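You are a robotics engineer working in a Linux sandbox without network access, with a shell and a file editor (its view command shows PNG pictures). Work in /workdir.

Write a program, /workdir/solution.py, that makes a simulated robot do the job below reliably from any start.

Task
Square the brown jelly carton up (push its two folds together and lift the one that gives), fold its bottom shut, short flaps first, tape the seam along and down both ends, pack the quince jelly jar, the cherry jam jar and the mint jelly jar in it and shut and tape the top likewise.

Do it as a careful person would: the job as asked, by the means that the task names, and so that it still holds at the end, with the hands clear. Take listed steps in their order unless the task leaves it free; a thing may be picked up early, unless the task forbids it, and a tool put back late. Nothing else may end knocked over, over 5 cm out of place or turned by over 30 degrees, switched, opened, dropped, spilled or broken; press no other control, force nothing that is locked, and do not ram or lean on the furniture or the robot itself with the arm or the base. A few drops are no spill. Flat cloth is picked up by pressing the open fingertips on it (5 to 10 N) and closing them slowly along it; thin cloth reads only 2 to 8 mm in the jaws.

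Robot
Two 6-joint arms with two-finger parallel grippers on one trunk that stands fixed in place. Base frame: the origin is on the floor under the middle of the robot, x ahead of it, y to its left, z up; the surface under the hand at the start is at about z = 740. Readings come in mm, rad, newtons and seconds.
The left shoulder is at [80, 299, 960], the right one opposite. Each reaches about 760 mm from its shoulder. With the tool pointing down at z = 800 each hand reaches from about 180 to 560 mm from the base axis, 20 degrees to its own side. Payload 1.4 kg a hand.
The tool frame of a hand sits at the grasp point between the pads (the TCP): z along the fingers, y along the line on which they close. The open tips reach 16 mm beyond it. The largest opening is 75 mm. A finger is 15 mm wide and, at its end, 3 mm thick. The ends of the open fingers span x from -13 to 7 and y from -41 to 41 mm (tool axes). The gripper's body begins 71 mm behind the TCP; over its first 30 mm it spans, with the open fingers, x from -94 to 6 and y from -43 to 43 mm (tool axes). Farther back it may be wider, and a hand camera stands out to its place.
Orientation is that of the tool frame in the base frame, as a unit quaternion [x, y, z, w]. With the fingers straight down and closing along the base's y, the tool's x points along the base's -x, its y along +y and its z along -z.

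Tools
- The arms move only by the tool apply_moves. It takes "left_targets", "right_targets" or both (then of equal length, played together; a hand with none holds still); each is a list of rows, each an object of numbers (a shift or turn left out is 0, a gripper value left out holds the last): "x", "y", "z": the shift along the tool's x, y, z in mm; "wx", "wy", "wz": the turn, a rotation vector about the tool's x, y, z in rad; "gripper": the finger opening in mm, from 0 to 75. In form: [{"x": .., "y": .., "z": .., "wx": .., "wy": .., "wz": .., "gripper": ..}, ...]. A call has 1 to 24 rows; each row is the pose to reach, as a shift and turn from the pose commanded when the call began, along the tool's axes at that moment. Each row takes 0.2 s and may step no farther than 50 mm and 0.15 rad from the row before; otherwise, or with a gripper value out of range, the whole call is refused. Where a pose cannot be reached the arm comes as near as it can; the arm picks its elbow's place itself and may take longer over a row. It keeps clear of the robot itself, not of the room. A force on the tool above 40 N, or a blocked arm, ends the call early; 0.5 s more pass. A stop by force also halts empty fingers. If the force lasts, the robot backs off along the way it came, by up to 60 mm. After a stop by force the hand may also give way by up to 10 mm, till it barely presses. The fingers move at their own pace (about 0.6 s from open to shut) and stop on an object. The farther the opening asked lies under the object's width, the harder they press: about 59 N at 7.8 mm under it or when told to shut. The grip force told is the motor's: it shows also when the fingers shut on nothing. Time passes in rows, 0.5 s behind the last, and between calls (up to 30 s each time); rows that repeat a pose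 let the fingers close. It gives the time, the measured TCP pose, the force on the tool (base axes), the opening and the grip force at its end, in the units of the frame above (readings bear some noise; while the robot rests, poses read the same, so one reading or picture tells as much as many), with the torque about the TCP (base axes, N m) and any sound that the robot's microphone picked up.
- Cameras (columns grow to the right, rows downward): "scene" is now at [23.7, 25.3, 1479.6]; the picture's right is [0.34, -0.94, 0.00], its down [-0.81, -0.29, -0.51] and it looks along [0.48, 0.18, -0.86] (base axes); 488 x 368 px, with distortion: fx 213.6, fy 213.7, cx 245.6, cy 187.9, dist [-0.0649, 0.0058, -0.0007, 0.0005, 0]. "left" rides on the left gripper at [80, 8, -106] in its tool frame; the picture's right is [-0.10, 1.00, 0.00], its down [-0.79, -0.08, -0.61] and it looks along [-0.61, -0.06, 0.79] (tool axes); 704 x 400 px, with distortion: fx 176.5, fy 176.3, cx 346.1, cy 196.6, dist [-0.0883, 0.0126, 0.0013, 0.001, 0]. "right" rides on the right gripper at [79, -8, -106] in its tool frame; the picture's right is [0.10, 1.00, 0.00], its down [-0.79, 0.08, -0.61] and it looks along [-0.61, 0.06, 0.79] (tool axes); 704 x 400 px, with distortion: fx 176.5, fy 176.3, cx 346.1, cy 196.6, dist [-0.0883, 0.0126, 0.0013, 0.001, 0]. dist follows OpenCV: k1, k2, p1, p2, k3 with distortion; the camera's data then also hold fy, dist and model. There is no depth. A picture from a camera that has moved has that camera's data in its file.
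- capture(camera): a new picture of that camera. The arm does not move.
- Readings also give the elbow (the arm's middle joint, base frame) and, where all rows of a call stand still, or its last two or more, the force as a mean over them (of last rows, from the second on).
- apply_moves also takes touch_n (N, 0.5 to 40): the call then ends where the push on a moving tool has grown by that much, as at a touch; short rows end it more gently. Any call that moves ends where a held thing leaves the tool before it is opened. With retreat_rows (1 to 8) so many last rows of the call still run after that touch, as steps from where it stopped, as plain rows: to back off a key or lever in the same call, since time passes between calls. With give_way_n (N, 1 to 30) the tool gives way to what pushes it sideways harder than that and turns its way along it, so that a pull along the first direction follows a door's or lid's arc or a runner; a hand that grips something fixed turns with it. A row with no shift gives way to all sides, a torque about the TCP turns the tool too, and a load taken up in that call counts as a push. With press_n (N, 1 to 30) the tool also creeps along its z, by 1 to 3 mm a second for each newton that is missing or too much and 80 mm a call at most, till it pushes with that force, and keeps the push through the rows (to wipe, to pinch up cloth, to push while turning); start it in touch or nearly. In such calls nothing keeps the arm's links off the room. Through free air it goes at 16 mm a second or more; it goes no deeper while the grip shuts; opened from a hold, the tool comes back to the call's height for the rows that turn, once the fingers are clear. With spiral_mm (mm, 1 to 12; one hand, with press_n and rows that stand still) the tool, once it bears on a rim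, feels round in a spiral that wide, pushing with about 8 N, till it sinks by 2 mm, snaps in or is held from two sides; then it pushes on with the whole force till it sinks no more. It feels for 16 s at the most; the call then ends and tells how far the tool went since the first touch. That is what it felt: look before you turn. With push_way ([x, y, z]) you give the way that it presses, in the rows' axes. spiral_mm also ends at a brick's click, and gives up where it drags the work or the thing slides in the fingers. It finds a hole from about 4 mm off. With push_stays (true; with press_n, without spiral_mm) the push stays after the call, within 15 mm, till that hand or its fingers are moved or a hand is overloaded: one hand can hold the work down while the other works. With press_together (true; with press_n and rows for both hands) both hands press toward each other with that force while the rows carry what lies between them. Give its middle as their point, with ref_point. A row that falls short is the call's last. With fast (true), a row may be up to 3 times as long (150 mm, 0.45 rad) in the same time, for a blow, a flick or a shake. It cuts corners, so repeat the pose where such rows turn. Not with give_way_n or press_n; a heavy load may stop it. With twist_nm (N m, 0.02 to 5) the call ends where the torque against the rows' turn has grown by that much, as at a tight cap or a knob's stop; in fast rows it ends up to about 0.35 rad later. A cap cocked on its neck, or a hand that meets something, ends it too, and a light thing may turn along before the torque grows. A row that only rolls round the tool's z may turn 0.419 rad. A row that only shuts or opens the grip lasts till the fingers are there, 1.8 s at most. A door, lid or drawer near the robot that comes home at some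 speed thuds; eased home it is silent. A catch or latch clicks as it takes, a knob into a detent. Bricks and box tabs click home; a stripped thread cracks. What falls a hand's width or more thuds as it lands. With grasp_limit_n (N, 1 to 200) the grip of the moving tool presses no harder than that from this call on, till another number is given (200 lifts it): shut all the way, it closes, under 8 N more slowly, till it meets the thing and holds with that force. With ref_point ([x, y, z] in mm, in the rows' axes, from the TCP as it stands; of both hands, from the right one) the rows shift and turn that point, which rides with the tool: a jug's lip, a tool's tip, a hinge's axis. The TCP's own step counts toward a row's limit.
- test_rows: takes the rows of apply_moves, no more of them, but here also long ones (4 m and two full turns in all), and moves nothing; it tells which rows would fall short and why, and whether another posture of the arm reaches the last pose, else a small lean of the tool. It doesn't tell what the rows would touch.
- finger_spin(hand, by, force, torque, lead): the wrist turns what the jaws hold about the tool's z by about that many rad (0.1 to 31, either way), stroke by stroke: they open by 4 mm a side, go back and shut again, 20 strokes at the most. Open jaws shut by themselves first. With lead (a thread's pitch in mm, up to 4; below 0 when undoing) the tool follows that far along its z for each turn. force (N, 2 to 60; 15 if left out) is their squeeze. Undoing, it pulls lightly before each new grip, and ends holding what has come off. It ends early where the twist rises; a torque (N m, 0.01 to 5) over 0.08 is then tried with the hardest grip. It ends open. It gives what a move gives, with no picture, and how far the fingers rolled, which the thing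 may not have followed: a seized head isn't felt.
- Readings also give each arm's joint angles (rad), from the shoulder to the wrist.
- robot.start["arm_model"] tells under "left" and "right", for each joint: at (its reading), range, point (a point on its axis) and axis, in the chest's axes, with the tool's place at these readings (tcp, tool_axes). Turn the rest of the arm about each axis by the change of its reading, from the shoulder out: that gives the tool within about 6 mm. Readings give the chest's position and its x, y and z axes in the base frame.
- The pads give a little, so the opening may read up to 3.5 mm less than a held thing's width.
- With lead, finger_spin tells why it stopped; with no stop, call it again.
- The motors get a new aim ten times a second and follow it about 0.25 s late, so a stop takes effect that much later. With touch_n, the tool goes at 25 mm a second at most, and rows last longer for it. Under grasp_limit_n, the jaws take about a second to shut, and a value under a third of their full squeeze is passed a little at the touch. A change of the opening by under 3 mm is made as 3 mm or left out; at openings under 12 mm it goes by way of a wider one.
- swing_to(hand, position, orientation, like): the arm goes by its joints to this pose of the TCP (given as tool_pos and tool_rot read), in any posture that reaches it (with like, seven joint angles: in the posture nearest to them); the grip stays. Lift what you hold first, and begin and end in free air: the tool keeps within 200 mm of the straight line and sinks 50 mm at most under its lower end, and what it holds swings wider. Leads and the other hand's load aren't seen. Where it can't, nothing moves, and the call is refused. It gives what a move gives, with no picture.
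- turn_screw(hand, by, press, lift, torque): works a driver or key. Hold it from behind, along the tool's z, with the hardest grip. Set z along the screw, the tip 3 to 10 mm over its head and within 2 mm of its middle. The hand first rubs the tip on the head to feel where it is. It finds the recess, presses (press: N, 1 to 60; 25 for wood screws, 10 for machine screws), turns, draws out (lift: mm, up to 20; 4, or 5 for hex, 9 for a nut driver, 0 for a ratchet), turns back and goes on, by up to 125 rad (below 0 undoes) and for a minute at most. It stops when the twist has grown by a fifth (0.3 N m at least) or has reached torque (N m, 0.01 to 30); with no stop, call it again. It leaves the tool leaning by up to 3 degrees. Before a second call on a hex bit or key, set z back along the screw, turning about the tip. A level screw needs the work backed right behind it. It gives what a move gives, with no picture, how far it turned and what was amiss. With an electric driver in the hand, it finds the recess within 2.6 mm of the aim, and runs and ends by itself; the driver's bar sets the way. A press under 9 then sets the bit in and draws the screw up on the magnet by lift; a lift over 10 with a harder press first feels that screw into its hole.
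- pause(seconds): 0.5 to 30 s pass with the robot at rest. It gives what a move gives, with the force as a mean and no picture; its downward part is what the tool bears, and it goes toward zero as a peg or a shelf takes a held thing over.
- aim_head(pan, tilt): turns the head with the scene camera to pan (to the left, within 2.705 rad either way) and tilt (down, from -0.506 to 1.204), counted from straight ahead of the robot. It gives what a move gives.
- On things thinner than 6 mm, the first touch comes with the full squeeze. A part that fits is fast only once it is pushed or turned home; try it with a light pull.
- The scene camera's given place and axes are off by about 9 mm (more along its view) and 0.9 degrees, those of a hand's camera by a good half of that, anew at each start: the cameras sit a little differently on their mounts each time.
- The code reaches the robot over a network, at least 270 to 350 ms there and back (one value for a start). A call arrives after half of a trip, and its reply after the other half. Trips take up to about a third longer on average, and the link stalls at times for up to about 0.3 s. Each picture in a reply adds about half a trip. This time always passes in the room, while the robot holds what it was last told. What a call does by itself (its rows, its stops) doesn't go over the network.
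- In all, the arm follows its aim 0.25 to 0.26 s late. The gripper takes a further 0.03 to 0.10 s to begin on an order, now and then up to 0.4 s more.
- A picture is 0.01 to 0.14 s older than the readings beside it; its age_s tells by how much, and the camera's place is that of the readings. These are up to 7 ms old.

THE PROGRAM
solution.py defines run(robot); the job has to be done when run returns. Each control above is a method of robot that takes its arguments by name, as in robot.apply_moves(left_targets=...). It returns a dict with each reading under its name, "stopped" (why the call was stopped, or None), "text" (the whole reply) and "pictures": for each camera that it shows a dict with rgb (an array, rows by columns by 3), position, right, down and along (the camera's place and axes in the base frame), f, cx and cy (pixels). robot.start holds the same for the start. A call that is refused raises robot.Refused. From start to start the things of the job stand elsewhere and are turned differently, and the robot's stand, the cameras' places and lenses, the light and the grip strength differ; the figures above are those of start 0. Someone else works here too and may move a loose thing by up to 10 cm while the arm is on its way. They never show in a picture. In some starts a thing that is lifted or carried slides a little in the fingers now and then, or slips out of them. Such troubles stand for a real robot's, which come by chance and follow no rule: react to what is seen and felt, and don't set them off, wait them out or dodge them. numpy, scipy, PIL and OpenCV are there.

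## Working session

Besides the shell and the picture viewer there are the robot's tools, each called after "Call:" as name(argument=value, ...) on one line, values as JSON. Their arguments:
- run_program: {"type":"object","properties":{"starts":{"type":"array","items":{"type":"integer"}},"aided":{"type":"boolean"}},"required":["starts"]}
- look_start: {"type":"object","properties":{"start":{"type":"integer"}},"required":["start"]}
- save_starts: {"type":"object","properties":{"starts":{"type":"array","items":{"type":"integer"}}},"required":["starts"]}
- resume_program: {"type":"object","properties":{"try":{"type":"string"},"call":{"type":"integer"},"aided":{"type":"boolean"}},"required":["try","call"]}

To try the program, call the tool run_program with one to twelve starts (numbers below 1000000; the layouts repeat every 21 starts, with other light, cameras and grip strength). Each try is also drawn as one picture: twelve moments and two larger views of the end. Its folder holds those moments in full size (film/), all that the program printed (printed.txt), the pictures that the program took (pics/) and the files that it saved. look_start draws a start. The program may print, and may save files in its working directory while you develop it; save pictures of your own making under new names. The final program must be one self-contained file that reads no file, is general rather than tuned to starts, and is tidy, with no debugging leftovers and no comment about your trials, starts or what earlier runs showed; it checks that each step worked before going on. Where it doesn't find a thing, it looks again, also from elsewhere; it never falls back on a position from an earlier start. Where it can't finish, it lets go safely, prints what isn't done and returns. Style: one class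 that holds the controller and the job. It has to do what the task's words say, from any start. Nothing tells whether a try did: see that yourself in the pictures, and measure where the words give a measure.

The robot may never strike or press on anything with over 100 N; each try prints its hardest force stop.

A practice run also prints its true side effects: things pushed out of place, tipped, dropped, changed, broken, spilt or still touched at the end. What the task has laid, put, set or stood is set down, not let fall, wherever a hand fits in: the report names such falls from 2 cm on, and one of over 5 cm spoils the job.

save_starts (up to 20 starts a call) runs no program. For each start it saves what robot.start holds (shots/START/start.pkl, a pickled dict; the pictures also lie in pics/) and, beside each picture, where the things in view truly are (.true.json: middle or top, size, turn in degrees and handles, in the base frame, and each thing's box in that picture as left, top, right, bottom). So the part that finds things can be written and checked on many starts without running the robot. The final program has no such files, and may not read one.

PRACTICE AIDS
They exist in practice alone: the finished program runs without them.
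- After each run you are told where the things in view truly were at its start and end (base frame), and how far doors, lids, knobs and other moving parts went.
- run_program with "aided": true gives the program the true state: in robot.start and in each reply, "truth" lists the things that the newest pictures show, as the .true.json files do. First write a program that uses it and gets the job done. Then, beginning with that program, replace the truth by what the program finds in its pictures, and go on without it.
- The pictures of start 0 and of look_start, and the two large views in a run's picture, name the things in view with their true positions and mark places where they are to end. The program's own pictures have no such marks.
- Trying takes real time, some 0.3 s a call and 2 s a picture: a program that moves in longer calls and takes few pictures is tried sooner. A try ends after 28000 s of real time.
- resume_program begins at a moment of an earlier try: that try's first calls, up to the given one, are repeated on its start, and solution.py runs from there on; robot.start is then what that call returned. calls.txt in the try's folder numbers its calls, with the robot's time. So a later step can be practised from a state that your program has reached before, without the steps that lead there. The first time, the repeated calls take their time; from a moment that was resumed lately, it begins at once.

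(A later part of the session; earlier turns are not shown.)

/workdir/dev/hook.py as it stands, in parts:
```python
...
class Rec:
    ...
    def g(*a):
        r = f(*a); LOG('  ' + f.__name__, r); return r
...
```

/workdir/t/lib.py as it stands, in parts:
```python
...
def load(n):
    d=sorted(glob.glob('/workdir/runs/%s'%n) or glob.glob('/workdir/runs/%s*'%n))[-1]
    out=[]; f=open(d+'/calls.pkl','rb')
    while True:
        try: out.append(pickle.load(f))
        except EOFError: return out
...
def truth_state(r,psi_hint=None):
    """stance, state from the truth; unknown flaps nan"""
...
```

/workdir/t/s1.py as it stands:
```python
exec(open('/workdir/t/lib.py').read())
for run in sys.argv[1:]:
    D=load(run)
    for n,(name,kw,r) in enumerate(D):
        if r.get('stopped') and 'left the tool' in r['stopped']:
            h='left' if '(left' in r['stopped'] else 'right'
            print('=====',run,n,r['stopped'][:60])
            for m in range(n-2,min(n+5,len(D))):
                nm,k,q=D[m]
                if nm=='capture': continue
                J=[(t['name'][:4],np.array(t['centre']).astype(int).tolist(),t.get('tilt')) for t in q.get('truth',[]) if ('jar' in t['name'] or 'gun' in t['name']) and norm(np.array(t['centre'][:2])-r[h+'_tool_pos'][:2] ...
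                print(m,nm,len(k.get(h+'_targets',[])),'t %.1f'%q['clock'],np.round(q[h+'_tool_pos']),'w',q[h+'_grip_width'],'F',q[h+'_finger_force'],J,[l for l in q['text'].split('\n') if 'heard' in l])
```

View /workdir/tmp/m2.png

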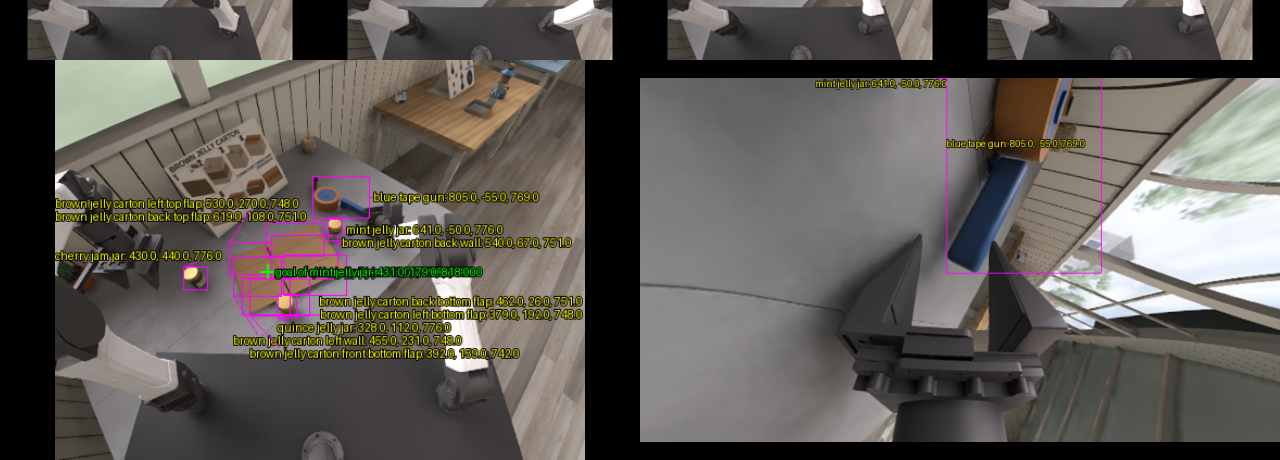

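View /workdir/tmp/m.png

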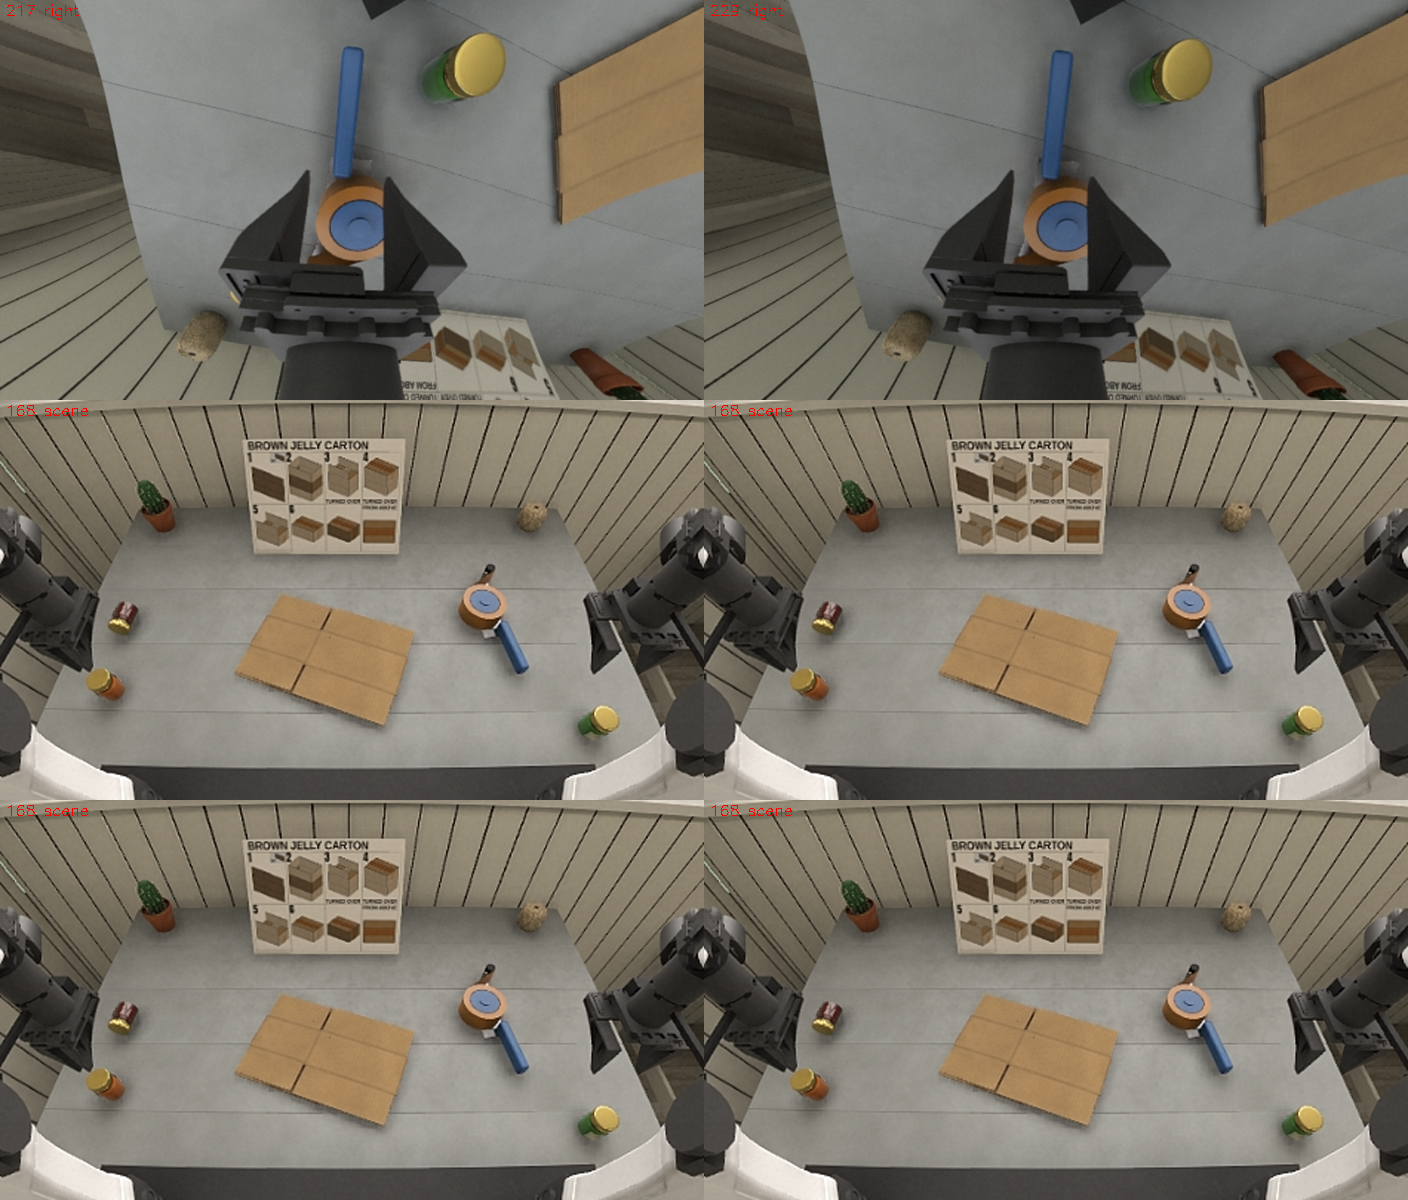

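```bash
cd /workdir && ls -la runs/073_start21 runs/072_start30 | head -30; df -h /workdir | tail -1; grep -v "route" runs/079_start41/log.txt | cut -c1-175 | sed -n '1,22p;/== 10 /,$p' | head -70
```

```text
runs/072_start30:
total 207404
drwxr-xr-x   4 agent agent      4096 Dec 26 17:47 .
drwxr-xr-x 125 agent agent      4096 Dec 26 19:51 ..
-rw-r--r--   1 agent agent 101613027 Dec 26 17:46 calls.pkl
-rw-r--r--   1 agent agent     14984 Jan  1  1970 calls.txt
drwxr-xr-x   2 agent agent      4096 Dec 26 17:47 film
-rw-r--r--   1 agent agent   1280495 Jan  1  1970 film.png
-rw-r--r--   1 agent agent     36992 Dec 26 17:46 log.txt
-rw-r--r--   1 agent agent      7168 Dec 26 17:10 map.png
drwxr-xr-x   2 agent agent     12288 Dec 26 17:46 pics
-rw-r--r--   1 agent agent         0 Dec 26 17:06 printed.txt
-rw-r--r--   1 agent agent    104593 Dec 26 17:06 solution.py
-rw-r--r--   1 agent agent   2454356 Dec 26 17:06 state_00.pkl
-rw-r--r--   1 agent agent   3098528 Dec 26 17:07 state_01.pkl
-rw-r--r--   1 agent agent    222989 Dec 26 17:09 state_02.pkl
-rw-r--r--   1 agent agent  12138759 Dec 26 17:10 state_03.pkl
-rw-r--r--   1 agent agent  12138918 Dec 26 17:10 state_04.pkl
-rw-r--r--   1 agent agent  12138938 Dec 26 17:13 state_05.pkl
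-rw-r--r--   1 agent agent  12138939 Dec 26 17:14 state_06.pkl
-rw-r--r--   1 agent agent    247532 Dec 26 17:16 state_07.pkl
-rw-r--r--   1 agent agent   3123931 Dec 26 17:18 state_08.pkl
-rw-r--r--   1 agent agent   3123796 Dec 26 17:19 state_09.pkl
-rw-r--r--   1 agent agent   3123932 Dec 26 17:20 state_10.pkl
-rw-r--r--   1 agent agent    247983 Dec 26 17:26 state_11.pkl
-rw-r--r--   1 agent agent   3123071 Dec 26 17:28 state_12.pkl
-rw-r--r--   1 agent agent   4756651 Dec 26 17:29 state_13.pkl
-rw-r--r--   1 agent agent   4756644 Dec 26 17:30 state_14.pkl
-rw-r--r--   1 agent agent   4756638 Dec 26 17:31 state_15.pkl
-rw-r--r--   1 agent agent   3123576 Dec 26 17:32 state_16.pkl
/dev/vda        252G   10G   72G  13% /
== 0 find the carton call 0 t=0 cpu=1
  #6 measure scene 0.91 lying [ 414.    37.2 -138.7    2. ] | 
== 1 calibrate call 6 t=8 cpu=1
  #32 measure scene 0.96 lying [ 416.8   33.4 -138.7    2. ] | 
TROUBLE #59 the views of the carton disagree ['calibrate:1259']
== 2 find the jars and the tape gun call 114 t=218 cpu=11
  #115 gun [ 552. -396.  769.] 11 1 | blue[ 539 -406  769]y10
  #123 jars quin[417.9 253.6] cher[571.9 261.1] mint[ 308.2 -200. ] | quin[413 246 776] cher[569 252 776] mint[ 303 -209  776] blue[ 539 -406  769]y10
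  site [0. 0. 0.]
== 3 find a place for the tape gun call 123 t=234 cpu=13
== 4 make room call 124 t=234 cpu=14
  #124 measure scene 0.98 lying [ 422.8   36.8 -138.1    2. ] | 
  #124 jars quin[419.4 249. ] cher[574.1 257.9] mint[ 308.2 -200. ] | quin[413 246 776] cher[569 252 776] mint[ 303 -209  776] blue[ 539 -406  769]y10
  #128 pick right [ 313.4 -202.8  785. ] z [0.0, 0.0, -1.0] | quin[413 246 776] cher[569 252 776] mint[ 303 -209  776] blue[ 539 -406  769]y10
    width 53.0
  #134 release right [ 240. -540.  785.] width 53.0
  #143 pick left [417.8 252.1 785. ] z [0.0, -0.0, -1.0] | quin[413 246 776] cher[569 252 776] mint[ 224 -545  776] blue[ 539 -406  769]y10
    width 52.8
  #149 release left [340. 540. 785.] width 52.8
  #157 pick left [573.  257.5 789. ] z [0.34, -0.03, -0.94] | quin[335 536 776] cher[569 252 776] mint[ 224 -545  776] blue[ 539 -406  769]y10
    width 52.8
  #163 release left [460. 520. 789.] width 52.8
== 10 shut and tape the bottom call 315 t=603 cpu=31
  #323 measure scene 0.89 stilted [445.    8.5 148.8  91.7] | true [435.    3.2 866.2] 148.8 open 87 tilt 0 fb=1 lb=92
  flaps [94. 88.] true [435.8   4.7 866.3] 149.3 open 88 tilt 0 fb=90 rb=92 bb=90 bt=1 lb=92
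  #345 pick right [ 557.4 -511.4  764. ] z [0.25, 0.24, -0.94] | quin[335 536 776] cher[454 511 776] mint[ 224 -545  776] blue[ 564 -468  769]y44
    width 21.8
  hub_shift [ 2.2 -2.9 -3.6]
  #381 release right [ 557.4 -511.4  764. ] width 21.8
  #387 measure scene 0.87 stilted [455.2 202.9 124.   90.1] | true [447.1 196.1 866.3] 124.0 open 90 tilt 0 fb=53 rb=92 bb=52 lb=92
  taped 0.4166666666666667
  taped 0.0
  taped 0.0
TROUBLE #395 the tape does not hold ['seal:1946', 'check_tape:2018']
  #398 gun [ 570. -463.  769.] 45 1 | blue[ 559 -475  769]y43
  flaps [46. 54.] true [446.9 196.  866.2] 124.0 open 90 tilt 0 fb=53 rb=92 bb=52 lb=92
  #400 measure scene 0.96 stilted [451.6 194.5 124.7  91.6] | true [444.6 190.3 866.3] 124.4 open 90 tilt 0 fb=55 ft=1 rb=92 bb=52 lb=92
TROUBLE #400 the carton has moved ['seal:1939', 'drag:1709', 'approach:1580', 'confirm:1223']
  #405 measure scene 0.93 stilted [441.4 193.5 126.6  91.2] | true [434.2 186.4 866.2] 126.7 open 88 tilt 0 fb=53 ft=1 rb=92 bb=52 lb=92
  flaps [48. 52.] true [434.2 186.4 866.2] 126.7 open 88 tilt 0 fb=53 ft=1 rb=92 bb=52 lb=92
  #407 measure scene 0.95 stilted [439.5 189.1 127.6  92.7] | true [432.6 184.8 866.3] 127.1 open 88 tilt 0 fb=53 ft=1 rb=92 bb=52 lb=92
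  #413 measure scene 0.94 stilted [438.2  39.3 143.2  92.6] | true [428.2  33.1 866.2] 143.2 open 87 tilt 0 fb=53 bb=42 lb=92
  flaps [82. 92.] true [428.8  33.2 866.3] 142.9 open 87 tilt 0 fb=90 ft=1 rb=92 bb=90 lb=92
  #435 pick right [ 554.3 -517.   764. ] z [0.24, 0.24, -0.94] | quin[335 536 776] cher[454 511 776] mint[ 224 -545  776] blue[ 559 -475  769]y43
    width 21.8
  hub_shift [ 0.1 -3.4 -4.8]
   !! #456 apply_moves None ['right hand out of reach, approached as far as the arm can: row 8 (row 8: the arm would meet the other arm; short by 6.0 mm and 0.017 rad)']
TROUBLE #456 a pose was out of reach ['seal:1942', 'tape:1979', 'run:1961', 'follow:965', 'move:962', 'play:2165', 'play:946']
   !! #458 apply_moves None ['right hand out of reach, approached as far as the arm can: row 1 (row 1: the arm would meet the other arm; short by 5.0 mm and 0.017 rad)']
WITHDRAW FAILED a pose was out of reach
   !! #460 apply_moves None ['right hand out of reach, approached as far as the arm can: row 1 (row 1: the arm would meet the other arm; short by 36.0 mm and 0.105 rad)']
WITHDRAW FAILED a pose was out of reach
   !! #462 apply_moves None ['right hand out of reach, approached as far as the arm can: row 1 (row 1: the arm would meet the other arm; short by 40.0 mm and 0.105 rad)']
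WITHDRAW FAILED a pose was out of reach
   !! #464 apply_moves None ['right hand out of reach, approached as far as the arm can: row 1 (row 1: the arm would meet the other arm; short by 36.0 mm and 0.105 rad)']
WITHDRAW FAILED a pose was out of reach
== END call 464 t=924
```

```bash
cd /workdir && cat > t/s4.py <<'E'
exec(open('/workdir/t/lib.py').read())
D=load(sys.argv[1]); S=pickle.load(open('/workdir/runs/%s/state_%02d.pkl'%(sys.argv[1],int(sys.argv[4])),'rb'))[0]
for m in range(int(sys.argv[2]),int(sys.argv[3])):
    nm,k,q=D[m]
    if nm!='apply_moves': continue
    st=truth_state(q,150); g=[t for t in q['truth'] if 'gun' in t['name']]
    print(m,'L' if 'left_targets' in k else ' ','R' if 'right_targets' in k else ' ',st[0],None if st[1] is None else st[1][:3],'| L',np.round(q['left_tool_pos']),np.round(q['left_ft_force']),'R',np.round(q['right_tool_pos']),np.round(q['right_ft_force']),'F',q['right_finger_force'],g and (g[0]['centre'],g[0]['yaw'],g[0].get('tilt')),[l for l in q['text'].split('\n') if 'heard' in l])
E
python3 t/s4.py 079_start41 340 381 10 | cut -c1-230; python3 t/s1.py 073_start41 073_start39 072_start30 2>&1 | tail -3 | cut -c1-200
```

```text
495 apply_moves 0 t 986.5 [ 439. -753.  821.] w 0.0 F 41.7 [('blue', [474, -718, 769], 0)] []
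496 apply_moves 0 t 990.0 [ 439. -753.  822.] w 0.0 F 41.6 [('blue', [474, -718, 769], 0)] []
497 swing_to 0 t 991.1 [ 439. -753.  822.] w 0.0 F 41.4 [('blue', [474, -718, 769], 0)] []Traceback (most recent call last):
  File "/workdir/t/s4.py", line 2, in <module>
    D=load(sys.argv[1]); S=pickle.load(open('/workdir/runs/%s/state_%02d.pkl'%(sys.argv[1],int(sys.argv[4])),'rb'))[0]
                           ~~~~~~~~~~~^^^^^^^^^^^^^^^^^^^^^^^^^^^^^^^^^^^^^^^^^^^^^^^^^^^^^^^^^^^^^^^^^^^^^^^^^^^^^
ModuleNotFoundError: No module named 'waymod'
```

```bash
cd /workdir && sed -i 's/; S=pickle.load.*//' t/s4.py; python3 t/s4.py 079_start41 340 381 10 | cut -c1-210; for r in $(ls runs | grep -E '^(06[4-9]|07[0-3])_'); do grep -H "left the tool" runs/$r/log.txt | grep TROUBLE | sed "s/runs.//; s/.log.txt:TROUBLE//; s/the held thing.*measured one//" | cut -c1-170; done; ls runs | grep -cE '^(06[4-9]|07[0-3])_'
```

```text
340 L   stilted [435.9   4.6 149.3] | L [394.  43. 932.] [-2.  3. 15.] R [ 339. -123. 1023.] [ 0.  1. -0.] F 41.7 [] []
342   R stilted [435.8   4.7 149.3] | L [394.  43. 932.] [ 0.  1. 16.] R [ 538. -386.  926.] [-9.  4. -2.] F 0.1 ([564.0, -468.0, 769.0], 44.0, 0) []
343   R stilted [435.8   4.7 149.3] | L [394.  43. 932.] [-1.  1. 16.] R [ 532. -516.  854.] [ 4. -2.  0.] F 0.1 ([564.0, -468.0, 769.0], 44.0, 0) []
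346   R stilted [435.8   4.7 149.3] | L [394.  43. 932.] [-0.  1. 16.] R [ 540. -520.  804.] [ 7. -6. -0.] F 0.0 ([564.0, -468.0, 769.0], 44.0, 0) []
347   R stilted [435.8   4.7 149.3] | L [394.  43. 932.] [-0.  0. 16.] R [ 539. -519.  802.] [-0. -0. -0.] F 0.0 ([564.0, -468.0, 769.0], 44.0, 0) []
348   R stilted [435.8   4.7 149.3] | L [394.  43. 932.] [-0. -1. 15.] R [ 551. -508.  754.] [-2.  2.  2.] F 0.0 ([564.0, -468.0, 769.0], 44.0, 0) []
349   R stilted [435.8   4.7 149.3] | L [394.  43. 932.] [-1.  0. 16.] R [ 550. -508.  752.] [-3.  3.  2.] F 59.5 ([567.0, -470.0, 769.0], 44.0, 0) []
350   R stilted [435.8   4.7 149.3] | L [394.  43. 932.] [-1.  0. 15.] R [ 553. -508.  785.] [-0. -0. -6.] F 58.5 ([568.0, -469.0, 801.0], 44.0, 1) []
351   R stilted [435.8   4.7 149.3] | L [394.  43. 932.] [-1. -1. 16.] R [ 681. -303.  940.] [-10.   2.  -5.] F 59.2 ([643.0, -309.0, 900.0], 136.0, 82) []
352   R stilted [435.8   4.7 149.3] | L [394.  43. 932.] [ 0.  0. 16.] R [ 646. -111. 1041.] [-10.  -2.  -8.] F 59.0 ([635.0, -127.0, 1002.0], 144.0, 90) []
355   R stilted [435.8   4.7 149.3] | L [394.  43. 932.] [-0.  0. 16.] R [ 633. -113. 1039.] [-11.  -1.  -7.] F 58.9 ([618.0, -127.0, 991.0], 151.0, 90) []
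356   R stilted [435.8   4.7 149.3] | L [394.  43. 932.] [-0. -0. 16.] R [ 629. -110. 1041.] [ 4. -0. -2.] F 59.0 ([619.0, -126.0, 1002.0], 144.0, 91) []
357   R stilted [435.8   4.7 149.3] | L [394.  43. 932.] [ 1.  1. 16.] R [ 620. -105. 1042.] [ 3. -1. -4.] F 59.2 ([612.0, -121.0, 1002.0], 144.0, 91) []
358   R stilted [435.8   4.7 149.3] | L [394.  43. 932.] [ 1.  0. 17.] R [ 612. -101. 1042.] [ 4.  0. -3.] F 58.6 ([604.0, -117.0, 1003.0], 144.0, 91) []
359   R stilted [435.8   4.7 149.3] | L [394.  43. 932.] [-0.  0. 15.] R [ 605.  -98. 1102.] [-8. -1. -9.] F 59.5 ([596.0, -114.0, 1063.0], 142.0, 91) []
360   R stilted [435.8   4.7 149.3] | L [394.  43. 932.] [ 0.  0. 17.] R [ 561.  -79. 1080.] [ 6. -2. -2.] F 58.5 ([562.0, -102.0, 1049.0], -66.0, 87) []
361   R stilted [435.6   4.7 149.4] | L [394.  43. 932.] [ 1.  1. 16.] R [ 539.  -67. 1084.] [ 7. -3. -3.] F 59.0 ([545.0, -93.0, 1058.0], -48.0, 88) []
362 L   stilted [437.8  67.3 121.3] | L [442.  62. 943.] [ 0. -1. 16.] R [ 517.  -51. 1076.] [ 4. -2. -2.] F 59.5 ([517.0, -73.0, 1046.0], -72.0, 86) []
363 L   stilted [437.8  67.3 121.3] | L [442.  63. 941.] [-0.  1. 21.] R [ 517.  -51. 1076.] [ 4.  0. -2.] F 59.2 ([517.0, -73.0, 1046.0], -72.0, 86) []
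364   R stilted [437.4  67.2 121.1] | L [441.  62. 941.] [-1.  0. 20.] R [ 451.  -28. 1076.] [ 6. -1.  0.] F 59.0 ([459.0, -58.0, 1057.0], -53.0, 84) []
365   R stilted [437.4  67.2 121.1] | L [441.  62. 941.] [-1. -0. 21.] R [ 372.    8. 1066.] [ 4. -5. -0.] F 59.5 ([383.0, -28.0, 1061.0], -51.0, 81) []
366   R stilted [438.8  68.1 121.2] | L [442.  62. 941.] [-2.  0. 21.] R [ 264.  109. 1040.] [ 0. -1. -2.] F 59.1 ([276.0, 81.0, 1033.0], -39.0, 84) []
367   R stilted [438.8  68.1 121.2] | L [442.  62. 941.] [-0.  0. 21.] R [ 253.  119. 1066.] [-1. -5. -5.] F 58.7 ([265.0, 89.0, 1064.0], -36.0, 88) []
368   R stilted [438.8  68.1 121.2] | L [442.  62. 941.] [-0.  0. 21.] R [ 233.  132. 1068.] [ 1. -6. -6.] F 59.3 ([246.0, 102.0, 1065.0], -36.0, 88) []
369   R stilted [438.8  68.1 121.2] | L [442.  62. 941.] [-0. -0. 21.] R [ 233.  133. 1039.] [-0.  4. -2.] F 58.6 ([244.0, 103.0, 1035.0], -36.0, 88) []
370   R stilted [438.8  68.1 121.2] | L [442.  62. 941.] [-1.  0. 20.] R [ 240.  126. 1030.] [-0.  2. -4.] F 58.9 ([250.0, 95.0, 1028.0], -37.0, 88) []
371 L   stilted [437.8  68.1 121.2] | L [438.  64. 939.] [ 3. -2. 22.] R [ 240.  126. 1030.] [ 0.  2. -4.] F 58.6 ([250.0, 95.0, 1028.0], -37.0, 88) []
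372   R stilted [437.4  67.6 121.2] | L [438.  63. 939.] [ 1. -1. 22.] R [ 290.   85. 1021.] [ 0.  1. -8.] F 58.5 ([298.0, 53.0, 1015.0], -45.0, 85) []
373   R stilted [437.4  67.6 121.2] | L [438.  63. 939.] [ 0. -1. 21.] R [ 308.   76. 1031.] [-2.  0. -3.] F 59.2 ([313.0, 46.0, 1021.0], -46.0, 85) []
374   R stilted [437.4  68.1 121.1] | L [438.  63. 938.] [ 1. -2. 22.] R [ 321.   65. 1035.] [-3. -1. -5.] F 59.3 ([325.0, 36.0, 1022.0], -48.0, 84) []
375   R stilted [438.8  68.2 121.2] | L [439.  63. 938.] [ 3. -1. 22.] R [ 336.   56. 1042.] [-4.  1. -3.] F 59.0 ([337.0, 29.0, 1025.0], -51.0, 83) []
376   R stilted [438.3  68.1 121. ] | L [438.  63. 938.] [-0. -1. 21.] R [ 258.  116. 1053.] [-0. -1. -5.] F 58.9 ([263.0, 92.0, 1034.0], -40.0, 87) []
377 L   stilted [437.3  66.4 121. ] | L [446.  62. 968.] [-1.  0.  0.] R [ 259.  116. 1053.] [-1. -2. -5.] F 59.3 ([263.0, 92.0, 1034.0], -40.0, 87) []
378 L   stilted [447.1 196.1 124. ] | L [ 279.  423. 1001.] [3. 1. 1.] R [ 258.  116. 1053.] [ 1. -2. -4.] F 58.3 ([263.0, 92.0, 1034.0], -40.0, 87) []
379   R stilted [447.1 196.1 124. ] | L [ 279.  422. 1001.] [1. 0. 1.] R [ 476.  -37. 1277.] [ 0.  3. -2.] F 59.2 ([463.0, -46.0, 1246.0], 23.0, 106) []
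380   R stilted [447.1 196.2 124. ] | L [ 279.  422. 1001.] [0. 1. 0.] R [ 624. -358.  914.] [-6.  2. -6.] F 59.1 ([598.0, -313.0, 913.0], 88.0, 35) []
065_start1 #263 stopped in row 7 (right hand):  ['square_up:1436', 'follow:848', 'move:845', 'play:1846', 'play:829']
068_start5 #379 stopped in row 3 (left hand):  ['pack:1323', 'take_jar:1251', 'pick:1902', 'pick:982', 'follow:866', 'move:863', 'play:1916', 'play:847']
072_start30 #493 stopped in row 4 (right hand):  ['seal:1770', 'tape:1797', 'take_gun:1741', 'pick:1972', 'pick:1000', 'follow:882', 'move:879', 'play:1986', 'play:863']
073_start29 #76 stopped in row 5 (left hand):  ['slide:1423', 'take_stock:1271', 'clear_jars:1350', 'shift_jar:1321', 'put:1028', 'travel:992', 'play:2023', 'play:880']
073_start29 #363 stopped in row 3 (left hand):  ['pack:1376', 'take_jar:1302', 'pick:2009', 'pick:1017', 'follow:899', 'move:896', 'play:2023', 'play:880']
073_start29 #460 stopped in row 5 (right hand):  ['pack:1379', 'travel:992', 'play:2023', 'play:880']
073_start39 #118 stopped in row 5 (left hand):  ['slide:1423', 'take_stock:1271', 'clear_jars:1350', 'shift_jar:1321', 'put:1028', 'travel:992', 'play:2023', 'play:880']
073_start41 #103 stopped in row 4 (left hand):  ['slide:1423', 'take_stock:1271', 'clear_jars:1350', 'shift_jar:1321', 'put:1028', 'travel:992', 'play:2023', 'play:880']
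073_start54 #108 stopped in row 5 (left hand):  ['slide:1423', 'take_stock:1271', 'clear_jars:1350', 'shift_jar:1321', 'put:1028', 'travel:992', 'play:2023', 'play:880']
40
```

```bash
cd /workdir && for s in 67 79 76; do n=$(grep -m1 -B3 hub_shift runs/079_start$s/log.txt | grep "pick right" | sed 's/ *#//; s/ .*//'); python3 t/s4.py 079_start$s $((n+13)) $((n+20)) | cut -c1-170; echo; done; grep -n "^36[0-3]\|^ *36[0-3]" runs/079_start41/calls.txt | cut -c1-100; ls runs/079_start41/film
```

```text
296   R stilted [439.3   6.5 149.7] | L [399.  44. 930.] [-0.  1. 17.] R [ 609.  -89. 1062.] [ 5.  1. -3.] F 55.7 ([612.0, -105.0, 1006.0], 143.0, 91) []
297   R stilted [439.3   6.5 149.7] | L [399.  44. 930.] [-1. -0. 16.] R [ 598.  -85. 1127.] [-3. -1. -7.] F 55.3 ([603.0, -100.0, 1073.0], 134.0, 92) ['heard: rip, rip']
298   R stilted [439.3   6.5 149.7] | L [399.  44. 930.] [-0.  0. 16.] R [ 538.  -47. 1126.] [ 3. -1.  2.] F 54.8 ([548.0, -67.0, 1074.0], -21.0, 90) ['heard: rip, rip']
299   R stilted [439.3   6.5 149.7] | L [399.  44. 930.] [-0. -0. 16.] R [ 502.  -25. 1128.] [3. 0. 0.] F 54.9 ([515.0, -47.0, 1076.0], -32.0, 90) ['heard: rip']
300 L   stilted [439.3   6.5 149.7] | L [451.  76. 930.] [ 1. -1. 14.] R [ 501.  -25. 1128.] [2. 0. 0.] F 55.3 ([514.0, -47.0, 1076.0], -31.0, 90) []
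301 L   stilted [439.3   6.5 149.7] | L [451.  76. 929.] [-3. -0. 19.] R [ 501.  -25. 1128.] [ 2. -1.  1.] F 55.4 ([514.0, -47.0, 1076.0], -31.0, 90) []
302   R stilted [439.3   6.5 149.7] | L [451.  76. 929.] [-3.  1. 18.] R [ 418.   27. 1128.] [3. 1. 2.] F 55.2 ([439.0, 0.0, 1080.0], -32.0, 90) ['heard: rip, rip, rip']

293   R stilted [469.8  11.  150.1] | L [423.  43. 935.] [-0.  0. 16.] R [ 632.  -88. 1070.] [12.  2. -0.] F 60.4 ([644.0, -96.0, 1006.0], 143.0, 91) []
294   R stilted [469.8  11.  150.1] | L [423.  44. 935.] [-1.  0. 19.] R [ 620.  -86. 1139.] [-10.  -1.  -8.] F 59.9 ([632.0, -93.0, 1078.0], 135.0, 91) ['heard: rip, rip
295   R stilted [469.8  11.  150.1] | L [423.  44. 935.] [-1.  0. 17.] R [ 562.  -48. 1132.] [4. 0. 1.] F 59.7 ([581.0, -62.0, 1074.0], -29.0, 90) ['heard: rip']
296   R stilted [469.8  11.  150.1] | L [423.  44. 935.] [-0.  1. 17.] R [ 526.  -25. 1134.] [7. 2. 4.] F 59.9 ([547.0, -40.0, 1076.0], -33.0, 90) ['heard: rip']
297 L   stilted [469.8  11.  150.1] | L [482.  74. 936.] [ 3. -1. 14.] R [ 526.  -24. 1133.] [-3. -1. -1.] F 60.0 ([547.0, -40.0, 1076.0], -33.0, 90) []
298 L   stilted [469.8  11.  150.1] | L [482.  74. 934.] [ 2. -1. 19.] R [ 525.  -24. 1133.] [2. 1. 1.] F 59.7 ([546.0, -40.0, 1076.0], -33.0, 90) []
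299   R stilted [469.8  11.  150.1] | L [482.  74. 934.] [ 1. -1. 20.] R [ 442.   26. 1133.] [2. 1. 0.] F 59.7 ([472.0, 4.0, 1081.0], -32.0, 90) ['heard: rip, rip, rip']

309   R stilted [436.2  -0.3 148.1] | L [393.  34. 935.] [ 1.  0. 15.] R [ 614. -103. 1040.] [ 6. -1. -2.] F 59.9 ([608.0, -115.0, 1002.0], 141.0, 91) []
310   R stilted [436.1  -0.  148.1] | L [393.  34. 935.] [ 0. -1. 16.] R [ 603.  -99. 1110.] [ 4. -0. -1.] F 59.9 ([597.0, -112.0, 1072.0], 133.0, 92) ['heard: rip, rip']
311   R stilted [436.1  -0.  148.1] | L [393.  34. 935.] [ 1.  0. 17.] R [ 553.  -67. 1104.] [ 2. -0.  2.] F 60.2 ([558.0, -83.0, 1075.0], -19.0, 91) ['heard: rip']
312   R stilted [436.1   0.1 148.1] | L [393.  34. 935.] [ 0. -0. 16.] R [ 513.  -43. 1104.] [4. 0. 1.] F 60.1 ([519.0, -57.0, 1077.0], -24.0, 91) ['heard: rip']
313 L   stilted [436.1  -0.3 148.2] | L [451.  61. 933.] [-0.  0. 11.] R [ 513.  -42. 1104.] [3. 1. 1.] F 60.7 ([519.0, -56.0, 1077.0], -24.0, 91) []
314 L   stilted [436.1  -0.3 148.2] | L [451.  61. 931.] [ 1. -1. 19.] R [ 513.  -42. 1104.] [2. 1. 0.] F 60.1 ([519.0, -56.0, 1077.0], -24.0, 91) []
315   R stilted [436.1  -0.3 148.2] | L [450.  61. 931.] [ 1.  0. 19.] R [ 433.    6. 1100.] [ 0. -0. -2.] F 60.2 ([445.0, -9.0, 1081.0], -31.0, 91) ['heard: rip, rip, ri

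360:360 692.6 s apply_moves
361:361 695.2 s apply_moves
362:362 700.1 s apply_moves
363:363 701.5 s apply_moves
00_0s.png
01_60s.png
02_133s.png
03_275s.png
04_401s.png
05_462s.png
06_557s.png
07_624s.png
08_767s.png
09_803s.png
10_832s.png
11_924s.png
```

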